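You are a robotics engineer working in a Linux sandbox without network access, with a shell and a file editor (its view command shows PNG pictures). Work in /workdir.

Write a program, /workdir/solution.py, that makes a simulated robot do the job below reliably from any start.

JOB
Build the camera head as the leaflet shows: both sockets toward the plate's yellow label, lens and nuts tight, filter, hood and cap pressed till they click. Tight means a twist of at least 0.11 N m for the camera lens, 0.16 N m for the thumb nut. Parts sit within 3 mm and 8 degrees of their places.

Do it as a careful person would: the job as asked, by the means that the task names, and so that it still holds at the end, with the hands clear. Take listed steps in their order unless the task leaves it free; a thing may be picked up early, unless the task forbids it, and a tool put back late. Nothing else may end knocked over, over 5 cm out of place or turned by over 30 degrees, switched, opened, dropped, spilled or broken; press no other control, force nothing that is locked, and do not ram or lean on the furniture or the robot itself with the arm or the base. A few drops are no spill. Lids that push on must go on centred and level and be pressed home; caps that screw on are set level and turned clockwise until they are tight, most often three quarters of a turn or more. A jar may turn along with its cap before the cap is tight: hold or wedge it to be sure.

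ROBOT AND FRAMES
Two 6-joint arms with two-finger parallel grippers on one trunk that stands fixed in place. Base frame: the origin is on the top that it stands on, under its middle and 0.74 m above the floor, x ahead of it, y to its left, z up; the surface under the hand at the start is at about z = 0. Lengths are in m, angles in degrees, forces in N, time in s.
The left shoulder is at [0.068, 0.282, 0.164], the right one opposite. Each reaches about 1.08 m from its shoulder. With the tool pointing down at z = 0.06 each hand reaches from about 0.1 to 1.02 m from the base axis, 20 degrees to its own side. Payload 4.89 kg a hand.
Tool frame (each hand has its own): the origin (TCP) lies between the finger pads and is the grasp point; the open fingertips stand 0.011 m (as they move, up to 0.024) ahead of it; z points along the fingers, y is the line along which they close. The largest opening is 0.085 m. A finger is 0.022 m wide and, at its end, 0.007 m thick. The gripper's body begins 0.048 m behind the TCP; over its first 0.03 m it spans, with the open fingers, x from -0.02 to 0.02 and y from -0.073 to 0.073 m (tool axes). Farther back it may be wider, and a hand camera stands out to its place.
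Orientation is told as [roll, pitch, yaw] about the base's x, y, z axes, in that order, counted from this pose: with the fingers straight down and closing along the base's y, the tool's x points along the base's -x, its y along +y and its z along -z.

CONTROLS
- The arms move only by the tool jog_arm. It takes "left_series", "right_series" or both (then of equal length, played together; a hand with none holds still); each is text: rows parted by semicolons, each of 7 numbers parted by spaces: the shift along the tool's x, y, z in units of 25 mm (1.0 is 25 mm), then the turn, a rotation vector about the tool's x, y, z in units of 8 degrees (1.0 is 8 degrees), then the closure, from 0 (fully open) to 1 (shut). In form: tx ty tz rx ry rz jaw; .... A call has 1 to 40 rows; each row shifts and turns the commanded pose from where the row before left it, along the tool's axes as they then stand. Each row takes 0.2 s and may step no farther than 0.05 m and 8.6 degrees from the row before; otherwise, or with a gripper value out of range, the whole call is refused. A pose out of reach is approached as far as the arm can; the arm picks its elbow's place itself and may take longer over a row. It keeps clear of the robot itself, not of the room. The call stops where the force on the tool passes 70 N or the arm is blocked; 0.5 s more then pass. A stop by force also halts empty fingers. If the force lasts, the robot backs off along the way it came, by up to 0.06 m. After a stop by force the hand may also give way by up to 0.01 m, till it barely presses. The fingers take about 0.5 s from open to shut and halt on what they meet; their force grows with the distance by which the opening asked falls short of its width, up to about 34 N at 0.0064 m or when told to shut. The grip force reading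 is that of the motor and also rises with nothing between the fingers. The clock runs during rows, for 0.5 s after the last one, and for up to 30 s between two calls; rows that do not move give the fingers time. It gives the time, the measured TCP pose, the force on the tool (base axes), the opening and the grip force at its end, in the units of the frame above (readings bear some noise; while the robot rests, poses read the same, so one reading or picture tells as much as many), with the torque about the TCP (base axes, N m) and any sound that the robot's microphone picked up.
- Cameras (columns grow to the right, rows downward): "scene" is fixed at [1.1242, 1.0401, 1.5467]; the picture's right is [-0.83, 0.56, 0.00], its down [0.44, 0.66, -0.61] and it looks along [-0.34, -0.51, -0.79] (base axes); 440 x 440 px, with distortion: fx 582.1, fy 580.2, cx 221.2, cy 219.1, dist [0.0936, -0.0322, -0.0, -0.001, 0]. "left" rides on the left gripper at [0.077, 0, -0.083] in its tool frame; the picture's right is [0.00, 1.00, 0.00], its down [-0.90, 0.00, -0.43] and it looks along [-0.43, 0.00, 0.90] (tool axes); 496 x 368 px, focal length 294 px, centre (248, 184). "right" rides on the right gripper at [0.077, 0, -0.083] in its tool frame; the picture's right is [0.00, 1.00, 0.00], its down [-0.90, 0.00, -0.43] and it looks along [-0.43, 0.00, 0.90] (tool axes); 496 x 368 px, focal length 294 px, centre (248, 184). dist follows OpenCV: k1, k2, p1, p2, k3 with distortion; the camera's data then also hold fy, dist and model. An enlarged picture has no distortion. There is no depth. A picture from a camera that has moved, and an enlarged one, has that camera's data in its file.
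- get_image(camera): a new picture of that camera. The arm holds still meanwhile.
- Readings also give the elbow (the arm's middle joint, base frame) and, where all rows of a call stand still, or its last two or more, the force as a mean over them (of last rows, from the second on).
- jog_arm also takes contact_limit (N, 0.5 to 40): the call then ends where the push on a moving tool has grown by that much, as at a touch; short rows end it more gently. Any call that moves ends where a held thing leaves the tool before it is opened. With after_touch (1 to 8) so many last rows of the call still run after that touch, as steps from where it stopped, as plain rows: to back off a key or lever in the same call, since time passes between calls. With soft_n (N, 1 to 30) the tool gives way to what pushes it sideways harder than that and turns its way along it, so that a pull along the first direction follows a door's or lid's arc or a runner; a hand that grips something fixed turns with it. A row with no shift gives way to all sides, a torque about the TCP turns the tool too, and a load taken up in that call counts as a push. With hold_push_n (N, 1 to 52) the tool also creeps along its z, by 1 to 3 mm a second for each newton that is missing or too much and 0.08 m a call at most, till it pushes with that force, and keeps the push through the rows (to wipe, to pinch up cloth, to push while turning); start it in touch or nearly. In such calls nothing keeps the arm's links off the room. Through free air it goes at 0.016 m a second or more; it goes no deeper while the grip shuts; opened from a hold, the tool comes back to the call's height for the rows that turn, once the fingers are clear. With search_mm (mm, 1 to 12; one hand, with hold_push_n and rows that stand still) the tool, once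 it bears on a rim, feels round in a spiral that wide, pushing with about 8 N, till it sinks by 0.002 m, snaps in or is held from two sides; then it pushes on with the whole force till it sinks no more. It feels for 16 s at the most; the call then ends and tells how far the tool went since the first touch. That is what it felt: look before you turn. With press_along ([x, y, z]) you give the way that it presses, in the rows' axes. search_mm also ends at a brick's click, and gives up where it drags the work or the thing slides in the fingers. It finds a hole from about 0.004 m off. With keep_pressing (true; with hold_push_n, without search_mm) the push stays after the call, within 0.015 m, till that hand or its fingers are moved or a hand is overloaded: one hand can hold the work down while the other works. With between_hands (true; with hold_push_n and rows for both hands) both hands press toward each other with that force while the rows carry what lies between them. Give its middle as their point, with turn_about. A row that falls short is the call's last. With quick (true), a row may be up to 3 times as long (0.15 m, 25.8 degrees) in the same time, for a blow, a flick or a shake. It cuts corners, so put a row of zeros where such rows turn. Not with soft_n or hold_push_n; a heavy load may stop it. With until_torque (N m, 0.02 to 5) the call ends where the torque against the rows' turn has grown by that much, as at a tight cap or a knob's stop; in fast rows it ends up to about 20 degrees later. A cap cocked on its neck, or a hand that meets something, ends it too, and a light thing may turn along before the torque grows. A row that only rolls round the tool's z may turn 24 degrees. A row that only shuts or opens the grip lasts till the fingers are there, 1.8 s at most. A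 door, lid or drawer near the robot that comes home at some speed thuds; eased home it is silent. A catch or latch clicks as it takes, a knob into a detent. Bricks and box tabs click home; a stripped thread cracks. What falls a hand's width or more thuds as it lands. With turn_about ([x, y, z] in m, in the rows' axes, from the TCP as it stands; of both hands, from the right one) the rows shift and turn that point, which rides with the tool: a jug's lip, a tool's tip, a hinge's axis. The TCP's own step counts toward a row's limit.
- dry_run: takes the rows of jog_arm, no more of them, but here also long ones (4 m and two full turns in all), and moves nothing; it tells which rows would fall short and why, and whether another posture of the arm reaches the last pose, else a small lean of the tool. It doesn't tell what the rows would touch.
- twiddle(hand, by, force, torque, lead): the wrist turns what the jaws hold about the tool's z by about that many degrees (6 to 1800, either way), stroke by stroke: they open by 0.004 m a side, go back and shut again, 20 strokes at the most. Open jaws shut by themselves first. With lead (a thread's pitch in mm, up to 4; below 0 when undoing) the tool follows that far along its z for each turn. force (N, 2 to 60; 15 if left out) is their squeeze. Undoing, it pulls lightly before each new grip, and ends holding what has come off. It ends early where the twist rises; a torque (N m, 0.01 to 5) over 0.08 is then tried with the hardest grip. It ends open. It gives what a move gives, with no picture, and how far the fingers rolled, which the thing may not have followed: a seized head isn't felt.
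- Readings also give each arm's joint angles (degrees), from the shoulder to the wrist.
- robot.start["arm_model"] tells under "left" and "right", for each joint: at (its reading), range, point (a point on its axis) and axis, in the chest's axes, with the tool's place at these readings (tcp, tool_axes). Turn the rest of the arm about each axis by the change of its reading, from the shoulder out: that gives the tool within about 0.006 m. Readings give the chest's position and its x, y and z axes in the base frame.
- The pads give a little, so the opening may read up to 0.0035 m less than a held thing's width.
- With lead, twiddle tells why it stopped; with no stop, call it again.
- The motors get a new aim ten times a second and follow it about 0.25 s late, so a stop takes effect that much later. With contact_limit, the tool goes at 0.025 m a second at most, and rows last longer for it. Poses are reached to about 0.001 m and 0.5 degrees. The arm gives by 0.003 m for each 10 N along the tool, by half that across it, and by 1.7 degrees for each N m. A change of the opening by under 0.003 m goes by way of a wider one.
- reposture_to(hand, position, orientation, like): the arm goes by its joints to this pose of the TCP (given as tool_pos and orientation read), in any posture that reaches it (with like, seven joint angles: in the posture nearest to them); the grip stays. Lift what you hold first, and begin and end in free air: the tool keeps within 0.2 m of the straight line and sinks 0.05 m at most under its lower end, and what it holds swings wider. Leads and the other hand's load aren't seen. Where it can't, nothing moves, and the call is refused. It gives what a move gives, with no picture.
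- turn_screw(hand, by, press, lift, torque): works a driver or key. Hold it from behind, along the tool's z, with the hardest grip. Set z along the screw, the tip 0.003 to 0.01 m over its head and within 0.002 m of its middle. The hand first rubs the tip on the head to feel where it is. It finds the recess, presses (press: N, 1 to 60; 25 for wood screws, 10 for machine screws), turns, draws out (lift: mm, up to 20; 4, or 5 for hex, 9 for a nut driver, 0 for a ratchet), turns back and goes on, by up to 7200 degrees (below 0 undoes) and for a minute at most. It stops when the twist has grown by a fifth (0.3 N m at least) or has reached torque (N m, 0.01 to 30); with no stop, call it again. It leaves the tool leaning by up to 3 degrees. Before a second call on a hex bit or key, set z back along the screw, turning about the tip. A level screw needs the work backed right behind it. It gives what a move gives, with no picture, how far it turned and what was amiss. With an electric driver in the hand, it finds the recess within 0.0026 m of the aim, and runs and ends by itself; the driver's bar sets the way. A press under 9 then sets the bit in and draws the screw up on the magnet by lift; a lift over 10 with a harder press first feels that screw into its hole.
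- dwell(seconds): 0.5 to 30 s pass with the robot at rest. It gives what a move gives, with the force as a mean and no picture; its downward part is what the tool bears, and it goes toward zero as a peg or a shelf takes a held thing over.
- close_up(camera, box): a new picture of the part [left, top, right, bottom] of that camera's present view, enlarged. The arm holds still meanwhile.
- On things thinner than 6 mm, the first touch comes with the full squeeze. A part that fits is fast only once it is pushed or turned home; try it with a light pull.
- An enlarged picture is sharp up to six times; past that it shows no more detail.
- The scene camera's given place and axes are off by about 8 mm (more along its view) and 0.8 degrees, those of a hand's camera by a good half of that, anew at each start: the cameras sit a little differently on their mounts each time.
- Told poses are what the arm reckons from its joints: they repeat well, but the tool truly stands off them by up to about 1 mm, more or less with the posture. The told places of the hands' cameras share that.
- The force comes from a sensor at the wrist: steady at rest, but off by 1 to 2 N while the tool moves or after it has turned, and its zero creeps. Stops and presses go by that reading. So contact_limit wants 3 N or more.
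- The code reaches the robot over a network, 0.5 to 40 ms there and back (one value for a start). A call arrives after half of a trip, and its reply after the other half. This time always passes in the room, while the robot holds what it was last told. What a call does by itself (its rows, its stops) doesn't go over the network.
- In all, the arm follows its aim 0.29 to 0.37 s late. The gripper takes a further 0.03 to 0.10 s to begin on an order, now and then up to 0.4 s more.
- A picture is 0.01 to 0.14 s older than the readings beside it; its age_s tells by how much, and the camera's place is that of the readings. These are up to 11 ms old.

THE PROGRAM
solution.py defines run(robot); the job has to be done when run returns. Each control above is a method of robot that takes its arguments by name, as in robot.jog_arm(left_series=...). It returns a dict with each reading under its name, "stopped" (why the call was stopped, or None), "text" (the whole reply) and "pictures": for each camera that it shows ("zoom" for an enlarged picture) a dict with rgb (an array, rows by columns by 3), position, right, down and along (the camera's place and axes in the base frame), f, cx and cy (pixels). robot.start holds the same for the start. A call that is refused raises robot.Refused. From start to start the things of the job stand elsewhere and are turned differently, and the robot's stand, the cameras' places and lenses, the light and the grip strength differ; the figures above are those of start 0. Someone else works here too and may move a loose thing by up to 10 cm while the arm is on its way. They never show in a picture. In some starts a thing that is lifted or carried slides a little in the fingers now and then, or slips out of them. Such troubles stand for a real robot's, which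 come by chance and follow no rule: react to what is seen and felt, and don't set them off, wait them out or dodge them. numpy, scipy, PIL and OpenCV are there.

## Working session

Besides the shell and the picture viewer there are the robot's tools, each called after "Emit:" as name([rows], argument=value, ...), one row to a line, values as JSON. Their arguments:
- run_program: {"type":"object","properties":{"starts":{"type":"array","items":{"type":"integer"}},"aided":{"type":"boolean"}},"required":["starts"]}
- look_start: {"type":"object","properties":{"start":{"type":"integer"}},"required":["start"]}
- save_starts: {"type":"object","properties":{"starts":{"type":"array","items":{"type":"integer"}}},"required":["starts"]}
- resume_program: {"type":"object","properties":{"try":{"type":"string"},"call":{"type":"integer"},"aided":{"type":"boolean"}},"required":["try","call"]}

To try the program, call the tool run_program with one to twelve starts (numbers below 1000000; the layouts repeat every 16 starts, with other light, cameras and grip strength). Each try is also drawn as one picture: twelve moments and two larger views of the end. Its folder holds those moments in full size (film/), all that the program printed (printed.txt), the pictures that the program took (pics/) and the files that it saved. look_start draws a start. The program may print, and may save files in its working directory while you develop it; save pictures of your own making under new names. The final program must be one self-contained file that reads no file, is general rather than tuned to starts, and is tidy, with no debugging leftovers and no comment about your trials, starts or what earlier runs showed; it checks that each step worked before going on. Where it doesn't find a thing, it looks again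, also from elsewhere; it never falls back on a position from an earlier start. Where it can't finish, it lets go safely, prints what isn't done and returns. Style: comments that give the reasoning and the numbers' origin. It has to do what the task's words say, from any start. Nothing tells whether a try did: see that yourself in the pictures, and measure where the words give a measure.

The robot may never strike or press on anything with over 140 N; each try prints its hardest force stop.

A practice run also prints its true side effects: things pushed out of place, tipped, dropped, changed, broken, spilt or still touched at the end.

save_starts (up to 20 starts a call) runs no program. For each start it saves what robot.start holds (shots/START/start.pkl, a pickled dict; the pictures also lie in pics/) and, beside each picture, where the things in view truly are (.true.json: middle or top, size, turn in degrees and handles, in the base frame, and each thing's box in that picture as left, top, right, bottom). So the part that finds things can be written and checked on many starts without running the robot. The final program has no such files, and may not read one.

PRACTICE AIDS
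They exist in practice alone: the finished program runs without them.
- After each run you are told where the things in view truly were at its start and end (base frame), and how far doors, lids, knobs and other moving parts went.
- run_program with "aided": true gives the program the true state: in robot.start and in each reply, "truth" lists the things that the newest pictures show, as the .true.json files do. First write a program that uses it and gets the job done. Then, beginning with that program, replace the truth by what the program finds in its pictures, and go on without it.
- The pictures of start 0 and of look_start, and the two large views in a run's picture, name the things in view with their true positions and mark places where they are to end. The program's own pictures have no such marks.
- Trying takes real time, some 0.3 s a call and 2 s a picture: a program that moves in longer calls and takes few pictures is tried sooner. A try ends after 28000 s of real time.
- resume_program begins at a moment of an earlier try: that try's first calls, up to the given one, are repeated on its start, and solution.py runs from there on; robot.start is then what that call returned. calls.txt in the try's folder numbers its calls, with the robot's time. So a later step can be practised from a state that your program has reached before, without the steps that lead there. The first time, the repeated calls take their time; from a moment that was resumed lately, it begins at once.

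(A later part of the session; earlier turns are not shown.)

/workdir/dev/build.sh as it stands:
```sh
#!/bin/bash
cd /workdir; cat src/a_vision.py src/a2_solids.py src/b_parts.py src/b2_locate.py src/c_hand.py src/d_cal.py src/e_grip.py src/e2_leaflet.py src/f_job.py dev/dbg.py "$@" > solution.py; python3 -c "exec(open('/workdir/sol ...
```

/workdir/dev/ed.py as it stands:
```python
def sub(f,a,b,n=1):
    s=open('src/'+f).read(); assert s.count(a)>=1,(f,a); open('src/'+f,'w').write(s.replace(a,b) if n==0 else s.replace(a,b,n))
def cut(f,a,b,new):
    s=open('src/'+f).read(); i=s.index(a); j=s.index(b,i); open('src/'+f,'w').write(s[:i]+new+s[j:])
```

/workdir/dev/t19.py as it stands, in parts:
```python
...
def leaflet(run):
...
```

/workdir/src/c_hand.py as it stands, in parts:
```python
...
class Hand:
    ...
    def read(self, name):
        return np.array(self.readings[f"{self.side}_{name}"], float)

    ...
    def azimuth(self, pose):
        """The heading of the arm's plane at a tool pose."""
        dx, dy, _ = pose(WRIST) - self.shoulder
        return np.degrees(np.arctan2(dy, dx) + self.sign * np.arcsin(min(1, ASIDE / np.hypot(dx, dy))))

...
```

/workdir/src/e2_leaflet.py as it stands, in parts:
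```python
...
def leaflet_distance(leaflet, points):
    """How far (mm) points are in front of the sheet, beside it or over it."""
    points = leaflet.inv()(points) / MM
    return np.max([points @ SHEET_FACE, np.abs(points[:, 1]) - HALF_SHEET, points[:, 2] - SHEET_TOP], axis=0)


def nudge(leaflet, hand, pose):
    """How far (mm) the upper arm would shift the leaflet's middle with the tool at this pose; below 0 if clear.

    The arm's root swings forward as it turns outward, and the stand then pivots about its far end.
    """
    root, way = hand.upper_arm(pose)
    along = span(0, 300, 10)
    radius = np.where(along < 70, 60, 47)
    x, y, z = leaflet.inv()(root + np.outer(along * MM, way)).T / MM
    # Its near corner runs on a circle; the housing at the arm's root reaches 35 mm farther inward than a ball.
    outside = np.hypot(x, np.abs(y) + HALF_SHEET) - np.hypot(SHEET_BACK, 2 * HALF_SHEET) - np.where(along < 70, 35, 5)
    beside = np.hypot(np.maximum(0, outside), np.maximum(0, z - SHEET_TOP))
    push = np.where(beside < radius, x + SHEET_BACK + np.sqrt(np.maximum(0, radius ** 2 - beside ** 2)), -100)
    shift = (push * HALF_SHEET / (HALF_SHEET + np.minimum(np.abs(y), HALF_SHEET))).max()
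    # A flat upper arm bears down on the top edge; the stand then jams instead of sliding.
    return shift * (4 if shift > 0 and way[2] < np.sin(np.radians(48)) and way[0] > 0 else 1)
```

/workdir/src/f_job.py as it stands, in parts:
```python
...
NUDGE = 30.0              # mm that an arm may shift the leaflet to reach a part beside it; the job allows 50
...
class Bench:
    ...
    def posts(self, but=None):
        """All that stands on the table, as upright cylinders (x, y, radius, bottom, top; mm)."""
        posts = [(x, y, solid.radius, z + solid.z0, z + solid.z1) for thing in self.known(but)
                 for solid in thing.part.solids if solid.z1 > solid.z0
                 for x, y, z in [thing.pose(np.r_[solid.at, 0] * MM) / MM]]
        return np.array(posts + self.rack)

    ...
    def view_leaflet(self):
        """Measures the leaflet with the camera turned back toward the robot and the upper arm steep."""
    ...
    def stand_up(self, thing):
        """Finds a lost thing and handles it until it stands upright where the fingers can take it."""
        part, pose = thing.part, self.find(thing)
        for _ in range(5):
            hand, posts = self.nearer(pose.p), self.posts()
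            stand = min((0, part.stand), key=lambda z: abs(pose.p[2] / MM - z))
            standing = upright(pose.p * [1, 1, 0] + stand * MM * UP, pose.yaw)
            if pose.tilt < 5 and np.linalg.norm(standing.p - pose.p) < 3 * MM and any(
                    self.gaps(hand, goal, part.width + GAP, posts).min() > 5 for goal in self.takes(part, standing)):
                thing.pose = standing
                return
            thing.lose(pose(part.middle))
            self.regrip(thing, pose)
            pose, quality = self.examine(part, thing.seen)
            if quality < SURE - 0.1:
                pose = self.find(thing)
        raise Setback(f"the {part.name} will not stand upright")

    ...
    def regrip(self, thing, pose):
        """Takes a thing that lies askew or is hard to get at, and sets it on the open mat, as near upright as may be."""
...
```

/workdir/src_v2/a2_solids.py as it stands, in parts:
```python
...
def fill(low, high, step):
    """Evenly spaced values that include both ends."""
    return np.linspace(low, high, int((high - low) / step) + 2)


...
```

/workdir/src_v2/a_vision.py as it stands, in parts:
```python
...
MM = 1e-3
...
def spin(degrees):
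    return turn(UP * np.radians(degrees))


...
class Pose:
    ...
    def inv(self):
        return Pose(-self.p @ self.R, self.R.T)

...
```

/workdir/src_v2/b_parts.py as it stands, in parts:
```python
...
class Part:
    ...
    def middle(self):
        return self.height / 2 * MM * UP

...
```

```bash
cd /workdir && sed -n 360,700p src/f_job.py; cat dev/t24.py; cat dev/t23.py; cat dev/dbg.py
```

```text
            deeper = np.maximum(0, np.minimum(way[0], 0) - way)
            merit = np.minimum(way[-1], 30).sum() - 10 * deeper.sum()
            if merit < plan[0] or deeper.max() > 8 or ahead[0] > 0 and pose.p[0] > TABLE_END - 0.08:
                continue
            for hand in hands:
                ways = [self.way_in(hand, start.shifted(s * MM * ahead), 0, posts) for s in (0, 20, 40)]
                if all(ways):
                    plan = max(plan, (merit - ways[0][1], hand, start, ahead, ways[0][0]), key=lambda p: p[0])
        if len(plan) == 1:
            raise Setback(f"the fingers cannot get at the {part.name}")
        _, hand, start, ahead, back = plan
        log("shove", part.name, hand.side, start, ahead)
        self.failed.append(start)
        self.travel(self.use(hand), start.shifted(0.06 * back), jaw=SHUT)
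        if not hand.move(start, step=0.004, contact_limit=TOUCH):
            hand.move(start.shifted(0.042 * ahead), step=0.003, contact_limit=TOUCH)
            hand.move(hand.pose.shifted(-0.004 * ahead))
        hand.move(hand.pose.shifted(0.06 * back), step=0.02)

    # ------------------------------------------------------------ carrying

    def check_load(self):
        thing, hand = self.load, self.carrier
        if thing and hand.opening < thing.part.width - 4:
            hand.still(3)
            if hand.opening > 3:
                raise Setback(f"the {thing.part.name} has swung round in the fingers")
            thing.lose(hand.pose.p)
            self.load = self.held = self.carrier = None
            raise Setback(f"the {thing.part.name} slipped out of the fingers")

    def let_go(self):
        # Inside the ring light there is room for only 5 mm before the finger meets the filter.
        hand, thing = self.carrier, self.load
        thing.lose((hand.pose @ self.held)(thing.part.middle))
        self.load = self.held = self.carrier = None
        hand.still(jaw=closure(thing.part.width + (4 if thing.part.by_wall else GAP)))

    def rise(self, hand):
        hand.move(hand.pose.shifted(max(0.02, TRAVEL - hand.pose.p[2]) * UP), step=0.02)

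    def room(self, hand, part, rest, grip, near):
        """A tool pose that sets a part down as `rest` on bare mat, far from other things and the edge; or None."""
        posts, view = self.posts(), hand.overview
        spots = grid(span(0.38, 0.58, 0.025), BETWEEN + hand.sign * span(0.1, 0.6, 0.025), [0])
        around = spots[:, None] + [r * heading(a) for r in (0.03, 0.06, 0.09) for a in range(0, 360, 30)]
        uv = view.pixels(around)
        bare = np.maximum(view.sample("mat", around), (np.abs(uv - view.centre) < view.centre).all(-1) & ~view.inside(uv))
        free = (np.linalg.norm(spots[:, None, :2] / MM - posts[:, :2], axis=2) - posts[:, 2]).min(1) - part.size / 2
        merit = np.minimum(free, 110) - 50 * np.linalg.norm(spots - near, axis=1) - 500 * (1 - bare.mean(1))
        merit -= [12 * self.bother(hand, tool(spot + 0.02 * UP)) for spot in spots]
        for spot in spots[np.argsort(-merit)][free[np.argsort(-merit)] > 15][:8]:
            poses = [upright(spot, yaw) @ Pose(-rest(part.middle) * [1, 1, 0]) @ rest @ grip for yaw in range(0, 360, 15)]
            poses = [pose for pose in poses if hand.reaches(pose, 150) and self.spares_leaflet(hand, pose)]
            # With the wrist a quarter turn round, the next grip is in its range from either side.
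            for pose in sorted(poses, key=lambda pose: abs(abs(hand.wrist(pose)) - 70) / 20 + self.bother(hand, pose)):
                if self.gaps(hand, pose, part.width + GAP, posts).min() > 10:
                    return pose

    def put_down(self, goal):
        """Sets the load on the mat by touch, with the tool at about this pose."""
        hand = self.carrier
        self.travel(hand, goal.shifted(0.03 * UP))
        hand.move(goal.shifted(-0.008 * UP), step=0.002, contact_limit=TOUCH - 1)
        self.let_go()
        self.rise(hand)

    def unload(self):
        """Sets the load down as it hangs."""
        hand, part = self.carrier, self.load.part
        R = (hand.pose @ self.held).R
        rest = Pose(-UP * (cloud(part, 3)[0] @ R[2]).min(), R)
        room = self.room(hand, part, rest, self.held.inv(), hand.pose.p)
        if room is None:
            raise Setback(f"there is no room to set the {part.name} down")
        self.put_down(room)


# ---------------------------------------------------------------- the job

PITCH = 1.0               # mm a turn, of both threads
TRIES = 6                 # for each step


class Job(Bench):
    def seats(self, part, spot):
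        """The poses in which a part may sit: any turn if it is round, else as its symmetry allows."""
        return [self.plate.pose @ upright(spot + part.seat * MM * UP, yaw)
                for yaw in np.arange(0, 360, part.period if part.marks else 5)]

    def ease(self, hand, pose, part, posts):
        """How good a tool pose is: room round the hand counts most, then the shorter turn of the wrist."""
        if not hand.reaches(pose):
            return -np.inf
        return -(crowding(self.gaps(hand, pose, part.width + GAP, posts)) + self.bother(hand, pose)
                 + abs(hand.wrist(pose) - hand.wrist(hand.pose)) / 200)

    def posts_round(self, spot):
        """The posts but for those on a seat's own axis, which pass between the fingers."""
        posts = self.posts()
        return posts[np.linalg.norm(posts[:, :2] - self.plate.pose(spot)[:2] / MM, axis=1) > 5]

    def fetch(self, thing, spot):
        """Takes an upright thing in the grip that suits both where it stands and where it goes."""
        part = thing.part
        hand = self.use(self.nearer(thing.pose.p))
        if hand is not self.surveyor:       # the two arms' frames differ by up to 1 mm, more than some seats allow
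            self.view_plate(hand)
        opening, posts = part.width + GAP, self.posts(but=thing)

        def merit(grip):
            ease = self.ease(hand, thing.pose @ grip, part, posts)
            if part.marks:      # its turn in the fingers decides how the hand must stand over the plate
                ease += max(self.ease(hand, seat @ grip, part, self.posts_round(spot)) for seat in self.seats(part, spot))
            return ease

        grip, known = max(grips(part), key=merit), thing.pose
        log("fetch", part.name, thing.pose, "yaw", tool_yaw(thing.pose @ grip), "merit", merit(grip), "clear", self.gaps(hand, thing.pose @ grip, opening, posts).min())
        self.travel(hand, (known @ grip).shifted(0.06 * UP), jaw=closure(opening))
        thing.lose(known.p)
        pose, quality = sight(hand.look_at(part, known), part, known.p, 0.01, known.yaw)
        log("sight", pose, quality)
        if quality < SURE - 0.1:
            raise Setback(f"the {part.name} is not where it was")
        goal = pose @ grip if part.marks else upright(pose.p, known.yaw) @ grip
        hand.move(goal.shifted((part.height - part.tips + 12) * MM * UP), step=0.02)
        if hand.move(goal, step=0.004, contact_limit=TOUCH):
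            raise Setback(f"the fingers met something over the {part.name}")
        hand.still(2, jaw=SHUT)
        pose, share = settle(hand.look_at(part, pose), part, pose)
        log("gripped", pose, share)
        if abs(hand.opening - part.width) > 3 or share < 0.25:
            hand.still(jaw=closure(opening))
            raise Setback(f"the {part.name} did not come between the fingers")
        self.load, self.held, self.carrier = thing, hand.pose.inv() @ pose, hand
        return hand

    def look_at_load(self):
        self.check_load()
        held = measure_hold(self.carrier, self.load.part, self.held)
        if held is None:
            raise Setback(f"the {self.load.part.name} lies askew in the fingers")
        self.held = held

    def foot(self):
        """The height of the load's foot, in mm."""
        return (self.carrier.pose @ self.held).p[2] / MM

    def insert(self, hand, spot):
        """Brings the load onto its seat, or onto the start of its thread or catch. Returns the seat."""
        part, posts = self.load.part, self.posts_round(spot)

        def merit(seat):
            pose = seat @ self.held.inv()
            if part.torque:     # the first stroke must be long enough to catch the thread
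                return -abs(hand.wrist(pose) - (WRIST_END - 15))
            return self.ease(hand, pose, part, posts)

        seat = max(self.seats(part, spot), key=merit)
        log("insert", part.name, seat, "yaw", tool_yaw(seat @ self.held.inv()), "merit", merit(seat), "clear", self.gaps(hand, seat @ self.held.inv(), part.width + GAP, posts).min())

        def over(foot, aside=MIDDLE):
            return (seat @ self.held.inv()).shifted((foot - part.seat) * MM * UP + aside)

        self.travel(hand, over(max(131, part.entry) + 20))
        self.watch_plate(hand)
        hand.move(over(part.entry + 18), step=0.02)
        # Should it land on the rim, it tries the aim once more and then six places 1.2 mm round it.
        for aside in [MIDDLE, MIDDLE] + [1.2 * MM * heading(a) for a in (0, 180, 60, 240, 120, 300)]:
            self.look_at_load()
            hand.mend_aim()
            hand.move(over(part.entry + 5, aside), step=0.004)
            if self.lower(hand, over, aside):
                return seat
            hand.move(over(part.entry + 12), step=0.006)
        self.surveyor = None
        raise Setback(f"the {part.name} does not go onto its seat")

    def lower(self, hand, over, aside):
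        """Lowers the load by touch; tells whether it went in."""
        part = self.load.part
        hand.heard = ""
        past_rim = max(part.seat - 2, part.entry - 8)
        stopped = hand.move(over(past_rim, aside), step=0.002, contact_limit=TOUCH)
        self.check_load()
        log("lower", self.foot())
        if part.torque:
            self.look_at_load()
            return bool(stopped) and self.foot() < part.entry + 2
        if part.rim:
            if "snap" not in hand.heard:
                hand.move(over(part.seat - 4, aside), step=0.002, contact_limit=9)
            self.check_load()
            log("pressed", self.foot(), hand.heard)
            return "snap" in hand.heard or self.foot() < min(part.entry - 3, part.seat + 4.5)
        # Once past the rim the seat guides it; the hand yields to a sideways push by the arm's 0.15 mm a newton.
        for _ in range(4):
            if stopped:
                if self.foot() > part.seat + 1.5:
                    self.look_at_load()
                if self.foot() < part.seat + 1.5:
                    return True
                if self.foot() > part.entry - 2:
                    return False
                aside = aside + 0.15 * MM * hand.read("ft_force") * [1, 1, 0]
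            if self.foot() > part.seat + 12:
                stopped = hand.move(over(part.seat + 6, aside), step=0.005, contact_limit=TOUCH + 2)
                if stopped:
                    continue
            stopped = hand.move(over(part.seat - 2, aside), step=0.002, contact_limit=TOUCH + 2) or "at the end"
            self.check_load()
            log("lowered", self.foot())
        return self.foot() < part.seat + 3

    def start_thread(self, hand, seat):
        """Catches the thread with one long stroke round the part's own axis, pressing about 2 N."""
        start, axis = hand.aim.shifted(hand.offset), Pose(seat.p)
        stroke = hand.wrist(start) + WRIST_END - 10
        hand.move(*[(axis @ upright(MIDDLE, -a) @ axis.inv() @ start).shifted(-(0.6 + PITCH * a / 360) * MM * UP)
                    for a in np.linspace(0, stroke, int(stroke / 7.8) + 2)[1:]])
        self.check_load()

    def tighten(self, hand, part, foot):
        """Lets twiddle run a part down whose foot is at a point on its thread, and pull it tight."""
        goal = tool(foot + (part.tips + tip_ahead(part.width)) * MM * UP, tool_yaw(hand.pose))
        if hand.move(goal, step=0.004, contact_limit=2 * TOUCH):
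            raise Setback(f"the fingers met something over the {part.name}")
        for _ in range(3):
            # A third more than asked allows for the sensor.
            stopped = hand.call("twiddle", hand=hand.side, by=1200, force=20, torque=1.33 * part.torque, lead=PITCH)["stopped"]
            hand.jaw, hand.aim = closure(hand.opening), hand.reading
            if stopped:
                break
        if "torque asked" not in (stopped or ""):
            raise Setback(f"the {part.name} did not come tight: {stopped}")

    def press(self, hand, part, seat):
        """Presses on the part's rim with both fingertips until it clicks, or is felt to be home already."""
        pose = tool(seat.p + (part.height + tip_ahead(part.rim)) * MM * UP, tool_yaw(hand.pose))
        hand.move(pose.shifted(0.02 * UP), step=0.02)
        hand.still(jaw=closure(part.rim))
        hand.move(pose.shifted(0.008 * UP), step=0.006)
        for force in (12, 25, 38):
            hand.move(pose.shifted(-(1 + 0.3 * force) * MM * UP), step=0.002, contact_limit=force)
            log("press", force, (hand.pose.p - pose.p) / MM, hand.heard)
            if "snap" in hand.heard:
                return
        if hand.pose.p[2] - pose.p[2] > 1.2 * MM:
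            raise Setback(f"the {part.name} did not click")

    def sitting(self, hand, part, spot):
        """Looks whether a part sits on its seat's axis, at whatever height: its pose, or None."""
        self.view_plate(hand)
        seat = self.seats(part, spot)[0]
        view = hand.look_at(part, seat)
        poses = [seat.shifted(z * MM * UP) for z in span(-3, 20, 0.5)]
        guess = poses[scan(view, part.outline, poses, 0.5).argmax()]
        pose, share = fit_pose([view], part.outline, guess, (0.4, 0.4, 2, 0.3, 0.3, 2 if part.marks else 0.01), (1, 0.5, 0.4))
        if part is CAMERA and not shows_socket(view, pose):      # its outline is square; only the socket tells its turn
            share = 0
        log("sitting", part.name, (pose.p - seat.p) / MM, wrap(pose.yaw - seat.yaw), share)
        return pose if share > 0.4 and np.linalg.norm((pose.p - seat.p)[:2]) < 2.5 * MM else None

    def fit(self, thing, spot):
        """One try at a step; it takes the thing up from wherever the last try left it."""
        part, hand, pose = thing.part, self.surveyor or self.right, None
        if thing.pose and not self.takes(part, thing.pose):      # a leaning grip must first bring it nearer
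            thing.lose(thing.pose.p)
        if thing.pose is None and thing.seen is not None and np.linalg.norm((thing.seen - self.plate.pose(spot))[:2]) < 0.06:
            pose = self.sitting(hand, part, spot)
        if pose is None:
            if thing.pose is None:
                self.stand_up(thing)
            hand = self.fetch(thing, spot)
            pose = self.insert(hand, spot)
            if part.torque:
                self.start_thread(hand, pose)
                pose = pose.shifted((min(self.foot(), part.entry - 1) - part.seat) * MM * UP)
            self.let_go()
        elif part.torque or part.rim:
            grip = max(grips(part), key=lambda grip: self.ease(hand, pose @ grip, part, self.posts_round(spot)))
            self.travel(hand, (pose @ grip).shifted(0.04 * UP), jaw=closure(part.width + GAP))
            hand.heard = ""
        if part.torque:
            self.tighten(hand, part, pose.p)
        if part.rim and "snap" not in hand.heard:
            self.press(hand, part, self.seats(part, spot)[0])
        self.rise(hand)
        pose = self.sitting(hand, part, spot)
        seat = self.seats(part, spot)[0]
        if pose is None:
            raise Setback(f"the {part.name} is not on its seat")
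        if abs(pose.p[2] - seat.p[2]) > 2.5 * MM or part.marks and abs(wrap(pose.yaw - seat.yaw)) > 20:
            thing.pose = None if part.torque or part.rim else pose      # a loose part is lifted and set anew
            raise Setback(f"the {part.name} does not sit right")
        thing.pose, thing.fitted = seat, True

    def clear_hands(self):
        """Sets down what is held and takes both hands away; a slip on the way only empties the hand sooner."""
        for _ in range(3):
            try:
                if self.load:
                    self.unload()
                for hand in sorted((self.left, self.right), key=lambda hand: hand.pose.p[2]):
                    self.park(hand)
                return
            except Setback as setback:
                print(f"While clearing the hands, {setback}.")

    def build(self):
        self.prepare()
        for number, (thing, (_, spot)) in enumerate(zip(self.things, STEPS), 1):
            for _ in range(TRIES):
                try:
                    self.fit(thing, spot)
                    break
                except Setback as setback:
                    log("SETBACK", setback)
                    print(f"Step {number}: {setback}.")
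                    self.clear_hands()
            else:
                raise Setback(f"step {number} failed {TRIES} times")


def run(robot):
    job = Job(robot)
    try:
        job.build()
        print("The camera head is built.")
    except Setback as setback:
        print(f"Gave up: {setback}. Not fitted: {', '.join(t.part.name for t in job.things if not t.fitted)}.")
    job.clear_hands()
exec(open('dev/leaves.py').read())
import time
def setup(i,step):
    b=Job(NS(start=st));b.leaflet=b.leaflet_home=LEAF[i]
    T=json.load(open(f'shots/{i}/pics/000_scene.true.json'))['things']
    for t in T:
        p=NM[t['name']]
        if p is PLATE: b.plate.pose=foot(t)
        else: [x for x in b.things if x.part is p and x.pose is None][0].pose=foot(t)
    for k in range(step):
        b.things[k].pose=b.seats(*STEPS[k])[0];b.things[k].fitted=True
    b.rack=[(400,y,3.5,0,32) for y in(-225,-170,-115)]+[(400,y,20,0,8) for y in range(-236,-103,11)]
    for h in (b.left,b.right):
        y=BETWEEN+.33*h.sign;po=b.viewing(h,vantage(.49,y,.5),np.array([.49,y,0]))@HAND_CAMERA
        h.overview=View(dict(rgb=np.zeros((368,496,3))+MAT_COLOUR,position=po.p,right=po.R[:,0],down=po.R[:,1],along=po.R[:,2],f=294,cx=248,cy=184),np.ones(3))
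    return b
def stop(*a,**k): raise Stop
if __name__=='__main__':
  for i in (0,5,6,13,14):
    for step in range(15):
        b=setup(i,step);t=b.things[step];pose=t.pose
        if step==0: print(i,'overlooks',[(round(180-(p:=b.viewing(h,vantage(x,BETWEEN+a*h.sign,z),np.array([x,BETWEEN+a*h.sign,0]))).tilt),round(nudge(b.leaflet,h,p))) for h in (b.left,b.right) for x,a,z in ((0.49, 0.33, 0.5), (0.6, 0.12, 0.42), (0.42, 0.2, 0.42), (0.42, 0.48, 0.42))])
        if b.takes(t.part,pose): continue
        t.lose(pose.p);b.use=stop;LOG.clear();t0=time.time()
        try: b.regrip(t,pose)
        except (Stop,Setback) as e: print(i,step,(pose.p/MM).round(),e,[x if isinstance(x,str) else np.round(x).tolist() if not isinstance(x,Pose) else '' for x in (LOG[-1] if LOG else [])],'nudge',round(nudge(b.leaflet,b.nearer(pose.p),b.failed[-1])) if b.failed else None,round(time.time()-t0,1))
exec(open('dev/leaves.py').read())
L=b.left
def at(az,r,z): return tool(L.shoulder*[1,1,0]+r*heading(az)-.134*heading(az+90)+z*UP)
for k,real in ((13,[277,285,297,307,317,327,338,350,359]),(14,[259,263,275,288,298,308,320,330,337]),(1,[309,308,309,308,308,308,316,326,332]),(6,[264,274,285,295,305,315,327,336,336])):
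    x0={13:276,14:257,1:308,6:254}[k]
    print(k,[(round(nudge(LEAF[k],L,at(az,.5,.3))),round((x-x0)*.53)) for az,x in zip((0,4,8,12,16,20,25,30,35),real)])
for k,real in ((14,(9,11,13,14,24,27)),(0,(0,)*6)):
    print(k,[(round(nudge(LEAF[k],L,at(az,r,.07))),x) for (az,r),x in zip(((4,.5),(4,.54),(4,.58),(4,.61),(15,.5),(15,.58)),real)])
for i in range(16):
    T=json.load(open(f'shots/{i}/pics/000_scene.true.json'))['things'];out=[]
    for t in T:
        p=NM[t['name']]
        if p is PLATE: continue
        po=foot(t);h=b.nearer(po.p)
        n=min(nudge(LEAF[i],h,po@g) for g in grips(p)[:6])
        if n>0: out.append(f"{p.name[:4]}{h.side[0]} {n:.0f}")
    print(i,(LEAF[i].p/MM).round()[:2],round(LEAF[i].yaw),out)


def _f(a):
    if isinstance(a, Pose):
        return f"<{(a.p/MM).round(1).tolist()} r{Rotation.from_matrix(a.R).as_rotvec(degrees=True).round(1).tolist()}>"
    if isinstance(a, np.ndarray): return str(a.round(2).tolist())
    if isinstance(a, (float, np.floating)): return f"{a:.2f}"
    if isinstance(a, (list, tuple)): return "(" + " ".join(_f(b) for b in a) + ")"
    return str(a)
_state = {"n": 0, "t": 0}
def _w(*a):
    with open("log.txt", "a") as f: print(*a, file=f)
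def log(*a): _w(f"[{_state['n']} {_state['t']}]", *[_f(b) for b in a])
_call = Hand.call
def call(self, control, **arguments):
    r = _call(self, control, **arguments)
    _state["n"] += 1; _state["t"] = r.get("t", _state["t"])
    if "truth" in r: _state["truth"] = r["truth"]
    extra = [l for l in r["text"].split("\n") if l.startswith(("heard", "stopped", "fingers", "row", "note", "fell"))]
    if control not in ("get_image", "close_up"):
        opt = {k: v for k, v in arguments.items() if not k.endswith("series")}
        p = self.pose
        _w(f"    ({_state['n']} {r['t']}) {self.side[0]} {control[:3]}{opt if opt else ''} p={_f((p.p/MM).round(1))} o={_f(self.read('orientation'))} F={_f(self.read('ft_force'))} w={self.opening:.1f}", " | ".join(e[:110] for e in extra), r["text"].replace("\n"," ")[:0] if control!="twiddle" else "T="+_f(self.read("torque")))
    return r
Hand.call = call
```

```bash
cd /workdir && export OMP_NUM_THREADS=1 OPENBLAS_NUM_THREADS=1 && python3 - <<'E'
exec(open('dev/ed.py').read())
sub('e2_leaflet.py','''    x, y, z = leaflet.inv()(root + np.outer(along * MM, way)).T / MM
''','''    arm = root - hand.shoulder + np.outer(along * MM, way)
    passed = fill(0, max(1, hand.sign * hand.azimuth(pose)), 6)      # on its way out it sweeps all smaller headings
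    x, y, z = np.moveaxis(leaflet.inv()(hand.shoulder + np.array([arm @ spin(hand.sign * a) for a in passed])), 2, 0) / MM
''')
E
grep -n "def fill" -A4 src/a_vision.py; grep -n "def spin" -A4 src/a_vision.py;  grep -n "def __call__" -A4 src/a_vision.py; cat dev/t21.py | head -30; dev/build.sh; python3 dev/t23.py; time python3 dev/t24.py
```

```text
20:def spin(degrees):
21-    return turn(UP * np.radians(degrees))
22-
23-
24-def wrap(degrees, period=360.0):
41:    def __call__(self, points):
42-        return np.asarray(points, float) @ self.R.T + self.p
43-
44-    def inv(self):
45-        return Pose(-self.p @ self.R, self.R.T)
src=open('dev/t4.py').read().split("from multiprocessing")[0]
exec(src)
b=Job(NS(start=st))
def poses(run):
    for l in open(run+'/log.txt'):
        m=re.match(r' +\((\d+) (\S+)\) (\w) \w+.*? p=(\[.*?\]) o=(\[.*?\])',l)
        if m: yield int(m[1]),float(m[2]),b.left if m[3]=='l' else b.right,Pose(np.array(eval(m[4]))*MM,Rotation.from_euler('xyz',eval(m[5]),degrees=True).as_matrix()@FINGERS_DOWN)
if __name__=='__main__':
  for run in ['022_start109','022_start105','022_start106','026_start308','026_start311','025_start301']:
    P=[(round(h.azimuth(p)),n,t,(p.p/MM).round().tolist()) for n,t,h,p in poses('runs/'+run) if h is b.left]
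    print(run,sorted(P)[::-1][:3])
  # leaflet from scene picture
  from lib0 import project
  pic=json.load(open('runs/026_start306/pics/000_scene.json'));pic={k:np.array(v) if isinstance(v,list) else v for k,v in pic.items()}
  px=lambda u,v:(np.array([u/4+160,v/4+40]))*1.1
  a,c,y0,y1=pickle.load(open('dev/leaf.pkl','rb'))['runs/026_start306']
  n=np.array([1,-a,0])/np.hypot(1,a);F0,F1=np.array([a*y0+c,y0,0]),np.array([a*y1+c,y1,0])
  print(project(pic,F0),px(73,422),project(pic,F1),px(412,697))
  off=px(73,422)-project(pic,F0)
  r=least_squares(lambda x:np.r_[project(pic,F0-x[0]*n+x[1]*UP)+off-px(205,99),project(pic,F1-x[0]*n+x[1]*UP)+off-px(606,337)],[.15,.26]);print(r.x,r.fun,np.hypot(*r.x),np.degrees(np.arctan2(*r.x)))
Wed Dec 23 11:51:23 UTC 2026
13 [(0, 1), (5, 5), (10, 11), (15, 16), (20, 22), (25, 27), (31, 33), (36, 39), (41, 44)]
14 [(0, 1), (6, 3), (12, 10), (17, 16), (22, 22), (27, 27), (33, 33), (38, 39), (43, 42)]
1 [(-27, 1), (-20, 0), (-15, 1), (-9, 0), (-4, 0), (1, 0), (6, 4), (11, 10), (15, 13)]
6 [(4, 5), (9, 11), (14, 16), (19, 22), (23, 27), (28, 32), (33, 39), (38, 43), (44, 43)]
14 [(15, 9), (17, 11), (20, 13), (21, 14), (28, 24), (33, 27)]
0 [(13, 0), (16, 0), (18, 0), (20, 0), (26, 0), (31, 0)]
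0 [268.  10.] 3 ['lasel 7', 'lasel 10', 'diffl 36', 'nutl 23', 'nutl 32', 'nutl 28']
1 [309.  33.] 0 ['diffl 8', 'nutl 3']
2 [324. 122.] -4 ['diffl 3', 'nutl 7']
3 [301.  46.] -14 []
4 [332. 143.] 3 ['diffl 7', 'nutl 8']
5 [265. -44.] -9 ['spacr 4', 'lensr 6', 'filtr 19', 'hoodr 25', 'capr 25']
6 [281. 105.] 5 ['lasel 9', 'lasel 21', 'diffl 37', 'nutl 30', 'nutl 35', 'nutl 20']
7 [340. 161.] 0 ['nutl 0', 'nutl 6']
8 [293.  74.] -13 []
9 [338. 226.] 1 ['nutl 11']
10 [341. 164.] -2 ['nutl 5']
11 [300. -37.] -16 ['hoodr 18']
12 [317. -44.] -11 []
13 [304.  74.] 9 ['lasel 8', 'lasel 5', 'diffl 29', 'nutl 11', 'nutl 30', 'nutl 44']
14 [292.  46.] 7 ['lasel 2', 'diffl 38', 'nutl 27', 'nutl 21', 'nutl 22']
15 [285. -46.] -4 ['filtr 5', 'capr 5']
0 overlooks [(22, -1), (13, -2), (16, -2), (34, -1), (16, -50), (16, -42), (16, -50), (16, -10)]
0 9 [398. 501.   0.]  ['regrip', 'diffuser', 6.0, 'left', 'lean', 35.0, 35.0, 'tilt', 0.0, 0.0, 'room', [338.0, 295.0, 28.0], 'wrist', -68.0, -63.0] nudge 17 0.6
0 11 [504. 460.   0.]  ['regrip', 'nut', 12.0, 'left', 'lean', 25.0, 25.0, 'tilt', 0.0, 0.0, 'room', [404.0, 298.0, 29.0], 'wrist', 85.0, 72.0] nudge 20 10.6
5 overlooks [(16, -50), (16, -50), (16, -50), (16, -50), (11, -2), (6, -2), (16, -8), (18, -2)]
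6 overlooks [(29, -4), (11, -1), (17, -1), (43, -3), (16, -50), (16, -50), (16, -50), (16, -50)]
6 9 [492. 504.   0.]  ['regrip', 'diffuser', 5.0, 'left', 'lean', 20.0, 20.0, 'tilt', 0.0, 0.0, 'room', [365.0, 288.0, 28.0], 'wrist', 117.0, 89.0] nudge 30 0.4
6 11 [600. 425.   0.]  ['regrip', 'nut', 11.0, 'left', 'lean', 20.0, 20.0, 'tilt', 0.0, 0.0, 'room', [405.0, 250.0, 29.0], 'wrist', 64.0, 78.0] nudge 27 6.0
13 overlooks [(25, -4), (11, -7), (17, -7), (38, -4), (16, -50), (16, -50), (16, -50), (16, -50)]
13 9 [393. 448.   0.]  ['regrip', 'diffuser', 10.0, 'left', 'lean', 0.0, 0.0, 'tilt', 0.0, 0.0, 'room', [375.0, 320.0, 26.0], 'wrist', 44.0, -52.0] nudge 29 0.2
13 11 [649. 394.   0.]  ['regrip', 'nut', 12.0, 'left', 'lean', 0.0, 0.0, 'tilt', 0.0, 0.0, 'room', [405.0, 300.0, 27.0], 'wrist', -138.0, 72.0] nudge 30 7.7
13 12 [497. 541.   0.]  ['regrip', 'nut', 9.0, 'left', 'lean', 35.0, 35.0, 'tilt', 0.0, 0.0, 'room', [405.0, 295.0, 29.0], 'wrist', -102.0, -67.0] nudge 28 3.3
14 overlooks [(25, -5), (6, -3), (17, -8), (38, -4), (16, -50), (16, -50), (16, -50), (16, -50)]
14 9 [419. 511.   0.]  ['regrip', 'diffuser', 4.0, 'left', 'lean', 35.0, 35.0, 'tilt', 0.0, 0.0, 'room', [447.0, 295.0, 28.0], 'wrist', -107.0, -69.0] nudge 26 0.3
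real	0m33.624s
user	0m33.433s
sys	0m0.180s
```

```bash
cd /workdir && export OMP_NUM_THREADS=1 OPENBLAS_NUM_THREADS=1 && python3 - <<'E'
exec(open('dev/ed.py').read())
sub('f_job.py','''        free = (np.linalg.norm(spots[:, None, :2] / MM - posts[:, :2], axis=2) - posts[:, 2]).min(1) - part.size / 2
''','''        free = (np.linalg.norm(spots[:, None, :2] / MM - posts[:, :2], axis=2) - posts[:, 2]).min(1)
        # The leaflet's end may come forward by twice the shift of its middle.
        free = np.minimum(free, leaflet_distance(self.leaflet_home, spots) - 2 * NUDGE) - part.size / 2
''')
sub('f_job.py','''            self.regrip(thing, pose)
            pose, quality''','''            self.regrip(thing, pose)
            self.view_leaflet()
            pose, quality''')
E
dev/build.sh; time python3 dev/t24.py; sed -n 1,164p src/b_parts.py
```

```text
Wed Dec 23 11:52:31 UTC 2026
0 overlooks [(22, -1), (13, -2), (16, -2), (34, -1), (16, -50), (16, -42), (16, -50), (16, -10)]
0 9 [398. 501.   0.]  ['regrip', 'diffuser', 6.0, 'left', 'lean', 35.0, 35.0, 'tilt', 0.0, 0.0, 'room', [413.0, 320.0, 28.0], 'wrist', -68.0, -71.0] nudge 17 0.7
0 11 [504. 460.   0.]  ['regrip', 'nut', 12.0, 'left', 'lean', 25.0, 25.0, 'tilt', 0.0, 0.0, 'room', [429.0, 273.0, 29.0], 'wrist', 85.0, 75.0] nudge 20 10.3
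5 overlooks [(16, -50), (16, -50), (16, -50), (16, -50), (11, -2), (6, -2), (16, -8), (18, -2)]
6 overlooks [(29, -4), (11, -1), (17, -1), (43, -3), (16, -50), (16, -50), (16, -50), (16, -50)]
6 9 [492. 504.   0.]  ['regrip', 'diffuser', 5.0, 'left', 'lean', 20.0, 20.0, 'tilt', 0.0, 0.0, 'room', [420.0, 273.0, 28.0], 'wrist', 117.0, 73.0] nudge 30 0.3
6 11 [600. 425.   0.]  ['regrip', 'nut', 11.0, 'left', 'lean', 20.0, 20.0, 'tilt', 0.0, 0.0, 'room', [430.0, 225.0, 29.0], 'wrist', 64.0, 63.0] nudge 27 5.3
13 overlooks [(25, -4), (11, -7), (17, -7), (38, -4), (16, -50), (16, -50), (16, -50), (16, -50)]
13 9 [393. 448.   0.]  ['regrip', 'diffuser', 10.0, 'left', 'lean', 0.0, 0.0, 'tilt', 0.0, 0.0, 'room', [414.0, 264.0, 26.0], 'wrist', 44.0, -72.0] nudge 29 0.2
13 11 [649. 394.   0.]  ['regrip', 'nut', 12.0, 'left', 'lean', 0.0, 0.0, 'tilt', 0.0, 0.0, 'room', [580.0, 250.0, 27.0], 'wrist', -138.0, -71.0] nudge 30 8.2
13 12 [497. 541.   0.]  ['regrip', 'nut', 9.0, 'left', 'lean', 35.0, 35.0, 'tilt', 0.0, 0.0, 'room', [508.0, 295.0, 29.0], 'wrist', -102.0, -43.0] nudge 28 4.0
14 overlooks [(25, -5), (6, -3), (17, -8), (38, -4), (16, -50), (16, -50), (16, -50), (16, -50)]
14 9 [419. 511.   0.]  ['regrip', 'diffuser', 4.0, 'left', 'lean', 35.0, 35.0, 'tilt', 0.0, 0.0, 'room', [497.0, 281.0, 28.0], 'wrist', -107.0, -54.0] nudge 26 0.3


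# ---------------------------------------------------------------- the parts
# Sizes are in mm, measured in the hand cameras' pictures and by touch. A part's frame has its
# origin in the middle of its foot and x toward its socket; the plate's x points at the label.

STUDS = [63 * MM * heading(a) for a in (60, 180, 300)]
CUPS = [63 * MM * heading(a) for a in (120, 240)]
LUGS = [stud[:2] / MM for stud in STUDS]
WALL = 42.05 * MM         # where flat 22 mm pads centre on the wall (radii 33 and 53) of the two rings

LABEL = rectangle(53.1, 71.15, -27, 27, 14.1, YELLOW)
RIM = circle(79.9, 13, OFF_MAT, n=72)
NEST = np.vstack([rectangle(*box, 22, BRIGHT) for box in (
    (-27.5, -23.8, -22.5, 22.5), (-22.5, 22.5, 23.8, 27.5), (-22.5, 22.5, -27.5, -23.8),
    (23.8, 27.5, 8.9, 22.5), (23.8, 27.5, -22.5, -8.9))])


def lugs(radius, z, colour):
    return [circle(radius, z, colour, at=at, n=20) for at in LUGS]


@dataclass(eq=False)
class Part:
    name: str
    height: float
    radius: float         # of its footprint
    zones: list           # see search()
    edges: list
    solids: list          # the first is the one that the fingers take when the part lies askew
    wall: tuple = None    # radius, from, to and colour of a cylinder whose contour is fitted too
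    marks: list = None    # see search_yaw(); only where its turn matters
    period: float = 360   # of its symmetry, in degrees
    stand: float = 0      # the height that it waits on
    width: float = 0      # between the fingers
    tips: float = 0       # the fingertips' height over its foot when it is held
    entry: float = 0      # its foot's height where it first can meet its seat
    seat: float = 0       # its foot's height in the finished head
    torque: float = 0     # N m, if it is screwed on
    rim: float = None     # the opening at which the fingertips bear on its top, if it clicks on
    reversible: bool = False      # both ends are alike

    def outline(self, eye):
        return np.vstack(self.edges + ([flanks(*self.wall, eye)] if self.wall else []))

    @property
    def middle(self):
        return self.height / 2 * MM * UP

    @property
    def size(self):
        return np.hypot(2 * self.radius, self.height)

    @property
    def by_wall(self):
        """Too wide for the fingers, and so held by its wall."""
        return 2 * self.radius > 85


PLATE = Part(
    "plate", 14, 80, [(14, 68, 78, "-mat"), (14, 30, 50, "pale"), (14, 70, 78, "pale"), (0, 84, 92, "mat")],
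    [LABEL, RIM],
    [Barrel(14, 131, 3, 0, "grey", at) for at in LUGS] + [Barrel(14, 32, 12, 8, "soot", cup[:2] / MM) for cup in CUPS]
    + [Block(14, 22, half, "white", at) for s in (-25.6, 25.6) for half, at in (((2, 23), (s, 0)), ((23, 2), (0, s)))]
    + [Block(14, 14, (9, 27), "yellow", (62, 0)), Barrel(0, 14, 80, 79, "grey")],
    marks=[(62, y, 14, 6, "yellow") for y in (-21, -10, 0, 10, 21)])
CAMERA = Part(
    "camera", 48, 31, [(42, 19, 22, "blue"), (48, 14, 17, "-mat"), (48, 0, 12, "-blue"), (42, 32, 36, "-blue")],
    [rectangle(-21.4, 21.4, -21.4, 21.4, 41.8, BLUE), circle(17.45, 47.6, -BLUE), circle(13.7, 48, ANY)],
    [Block(0, 41.8, (21.6, 21.6), "navy"), Barrel(42, 48, 17.5, 13.7, "metal"), Barrel(42, 43, 13.7, 0, "-blue"),
     Block(7, 17, (7, 5), "metal", (29, 0))],
    # The socket's side shows no mat, and shows metal unless the blue housing hides it.
    marks=([(x, y, 42, 2.5, "blue") for x in (-18, 18) for y in (-18, 18)]
           + [(30, 0, 16, 3, "-mat"), (30, 0, 16, 3, "metal"), (30, 0, 16, 3, "metal")]),
    width=44, tips=22, entry=22, seat=14)
LENS = Part(
    "lens", 45, 18,
    [(45, 13.5, 17, "black"), (45, 0, 12, "-mat"), (45, 0, 12, "-red"), (45, 0, 12, "-black"), (42, 20, 24, "-black")],
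    [circle(15.45, 44.2, DARK, FAR), circle(12.5, 45.2, BLUE), circle(17.6, 27.3, DARK, NEAR),
     circle(16.85, 22.5, BRIGHT, NEAR)],
    [Barrel(4, 40, 17.3, 0, "soot"), Barrel(22.5, 27.3, 17.4, 0, "pale"), Barrel(40, 44.5, 15.5, 12.5, "soot"),
     Barrel(40, 45, 12.5, 0, "blue"), Barrel(0, 4, 12.5, 0, "pale")],
    width=36, tips=28, entry=62, seat=58, torque=0.11)
FILTER = Part(
    "filter", 16, 19.5, [(11, 17, 19, "red"), (16, 14, 16, "dark"), (16, 0, 12, "-mat"), (11, 21.5, 25, "-red")],
    [circle(19.4, 0, RED, NEAR), circle(16.6, 15, DARK, FAR), circle(16.85, 11.1, -RED, NEAR),
     circle(13.7, 15.6, RED, NEAR)],
    [Barrel(0, 11, 19.4, 16.5, "red"), Barrel(11, 16, 16.6, 13.7, "soot"), Barrel(9, 11, 16.5, 0, "-mat")],
    width=39, tips=2.5, entry=103, seat=98, rim=24)
LASER = Part(
    "laser", 46, 7.5, [(46, 0, 2.5, "red"), (46, 4.5, 7, "dark"), (46, 4.5, 9, "-red")],
    [circle(3.1, 46.1, RED, n=32), circle(7, 0.2, YELLOW, NEAR, n=32), circle(6.9, 45.6, DARK, FAR, n=32),
     circle(7.15, 34, -YELLOW, NEAR, n=32)],
    [Barrel(0, 34, 7, 0, "brass"), Barrel(34, 46, 7.2, 0, "soot")], wall=(7, 2, 32, YELLOW),
    width=15, tips=30, entry=32, seat=14)
TUBE = Part(
    "spacer", 83, 8, [(83, 0, 7.5, "black"), (83, 9.5, 13, "-black"), (0, 10, 16, "-black")],
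    [circle(7.9, 82.7, ANY, FAR, n=32), circle(7.55, 82.8, BRIGHT, NEAR, n=32), circle(4.42, 83, DARK, n=32),
     circle(8, 0.1, ANY, NEAR, n=32)],
    [Barrel(0, 83, 8, 4.4, "soot")], wall=(8, 2, 60, ANY),
    stand=8, width=16, tips=62, entry=131, seat=14, reversible=True)
RING = Part(
    "ring light", 18, 73, [(18, 37, 49, "white"), (18, 50.5, 53, "dark"), (18, 0, 25, "-white"), (18, 33, 35, "dark")],
    [circle(49.9, 18.3, BRIGHT, n=60), circle(35.7, 18.3, DARK), *lugs(4.6, 18.2, DARK), *lugs(9.5, 18, ANY),
     line((56, -11.75, 17.4), (73.3, -11.75, 17.4), ANY, 6), line((73.3, -11.75, 17.4), (73.3, 11.75, 17.4), ANY, 8),
     line((73.3, 11.75, 17.4), (56, 11.75, 17.4), ANY, 6)],
    [Barrel(0, 17, 53, 33, "soot"), Barrel(17, 18.3, 49.9, 35.7, "-dark"), Block(0, 17.4, (10.5, 11.75), "soot", (62.8, 0))]
    + [Barrel(0, 18, 9.5, 4.6, "soot", at) for at in LUGS],
    marks=[(*at, 18, 7, "black") for at in LUGS] + [(65, y, 17, 5, "black") for y in (-6, 6)],
    width=21, tips=11, entry=131, seat=97)
DIFFUSER = Part(
    "diffuser", 9, 73,
    [(9, 34, 52, "white"), (9, 0, 29, "mat"), (9, 55, 60, "-white"), (9, 49, 52, "white"), (9, 34, 36, "white"),
     (9, 55, 60, "-black")],
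    [circle(52.9, 8.5, BRIGHT, n=60), circle(32.75, 8.3, DARK), *lugs(3.55, 8.4, DARK), *lugs(9.45, 9, BRIGHT)],
    [Barrel(0, 8.5, 53, 33, "pale")] + [Barrel(0, 9, 9.5, 3.55, "pale", at) for at in LUGS],
    marks=[(*at, 9, 8, "white") for at in LUGS], period=120,
    width=21, tips=1.5, entry=131, seat=115)
NUT = Part(
    "nut", 14, 12.5, [(14, 4, 10, "-mat"), (14, 8, 11, "-mat"), (14, 15, 20, "mat")],
    [circle(11.55, 14, ANY), circle(3.75, 14, ANY, n=24)],
    [Barrel(4, 14, 12, 3.6, "odd"), Barrel(0, 4, 7.5, 3.6, "odd")],
    width=25, tips=2.5, entry=131, seat=124, torque=0.16)
HOOD = Part(
    "hood", 32, 21.5,
    [(32, 18, 21, "black"), (32, 0, 15, "dark"), (32, 0, 15, "-blue"), (32, 23, 27, "-black"), (32, 18, 21, "grey")],
    [circle(21.5, 31, DARK, FAR), circle(21.5, 0.2, ANY, NEAR), circle(17.5, 32, DARK), circle(21.5, 31, BRIGHT, NEAR)],
    [Barrel(0, 32, 21.5, 17.5, "soot")],
    width=43, tips=18, entry=114, seat=109.5, rim=32, reversible=True)
CAP = Part(
    "cap", 12, 25.5, [(12, 0, 23, "red"), (12, 0, 23, "-dark"), (12, 20, 24, "red"), (12, 27, 31, "-red")],
    [circle(25.45, 11, RED, FAR, n=60), circle(25.45, 0.1, RED, NEAR, n=60), circle(25.4, 11, BRIGHT, NEAR, n=60)],
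    [Barrel(0, 11.3, 25.4, 22, "red"), Barrel(9, 11.4, 25.3, 0, "red")],
    width=51, tips=2, entry=142, seat=133.5, rim=24)

# The leaflet's steps: each part with its place on the plate.
MIDDLE = np.zeros(3)
STEPS = ([(CAMERA, MIDDLE), (LENS, MIDDLE), (FILTER, MIDDLE)] + [(LASER, cup) for cup in CUPS]
         + [(TUBE, stud) for stud in STUDS] + [(RING, MIDDLE), (DIFFUSER, MIDDLE)]
         + [(NUT, stud) for stud in STUDS] + [(HOOD, MIDDLE), (CAP, MIDDLE)])


def settle(view, part, guess, half=3.0):
    """Fits an upright part within `half` mm of a guess, at the guess's height: (pose, share of its outline)."""
    poses = [guess.shifted([x * MM, y * MM, 0]) for x, y in grid(*[span(-half, half, 0.75)] * 2)]
    guess = poses[scan(view, part.outline, poses, 0.5).argmax()]
    spread = (2, 2, 0.1, 0.05, 0.05, 5 if part.marks else 0.01)
    return fit_pose([view], part.outline, guess, spread, (3, 1.5, 0.7, 0.5) if part.marks else (1, 0.5, 0.4))


def sight(view, part, near, half, yaw=None):
    """The best fit of a part that stands near a point: (pose, quality from 0 to 1)."""
    best = None, 0.0
    for score, place in search(view, part.zones, near, half, max(0.5, part.radius / 40) * MM)[:2]:
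        turned = yaw if yaw is not None else search_yaw(view, part.marks, place, part.period) if part.marks else 0
        pose, share = settle(view, part, upright(place, turned))
        best = max(best, (pose, np.sqrt(score * share)), key=lambda found: found[1])
    return best


def shows_socket(view, camera):
    """Whether the camera's polished socket shows over the plain plate, by its streaks of light and dark."""
    light = view.sample("light", camera(grid([31], span(-7, 7, 0.5), [12]) * MM))
    return np.ptp(light) > 0.7 * light.mean()
real	0m33.170s
user	0m33.000s
sys	0m0.160s
```

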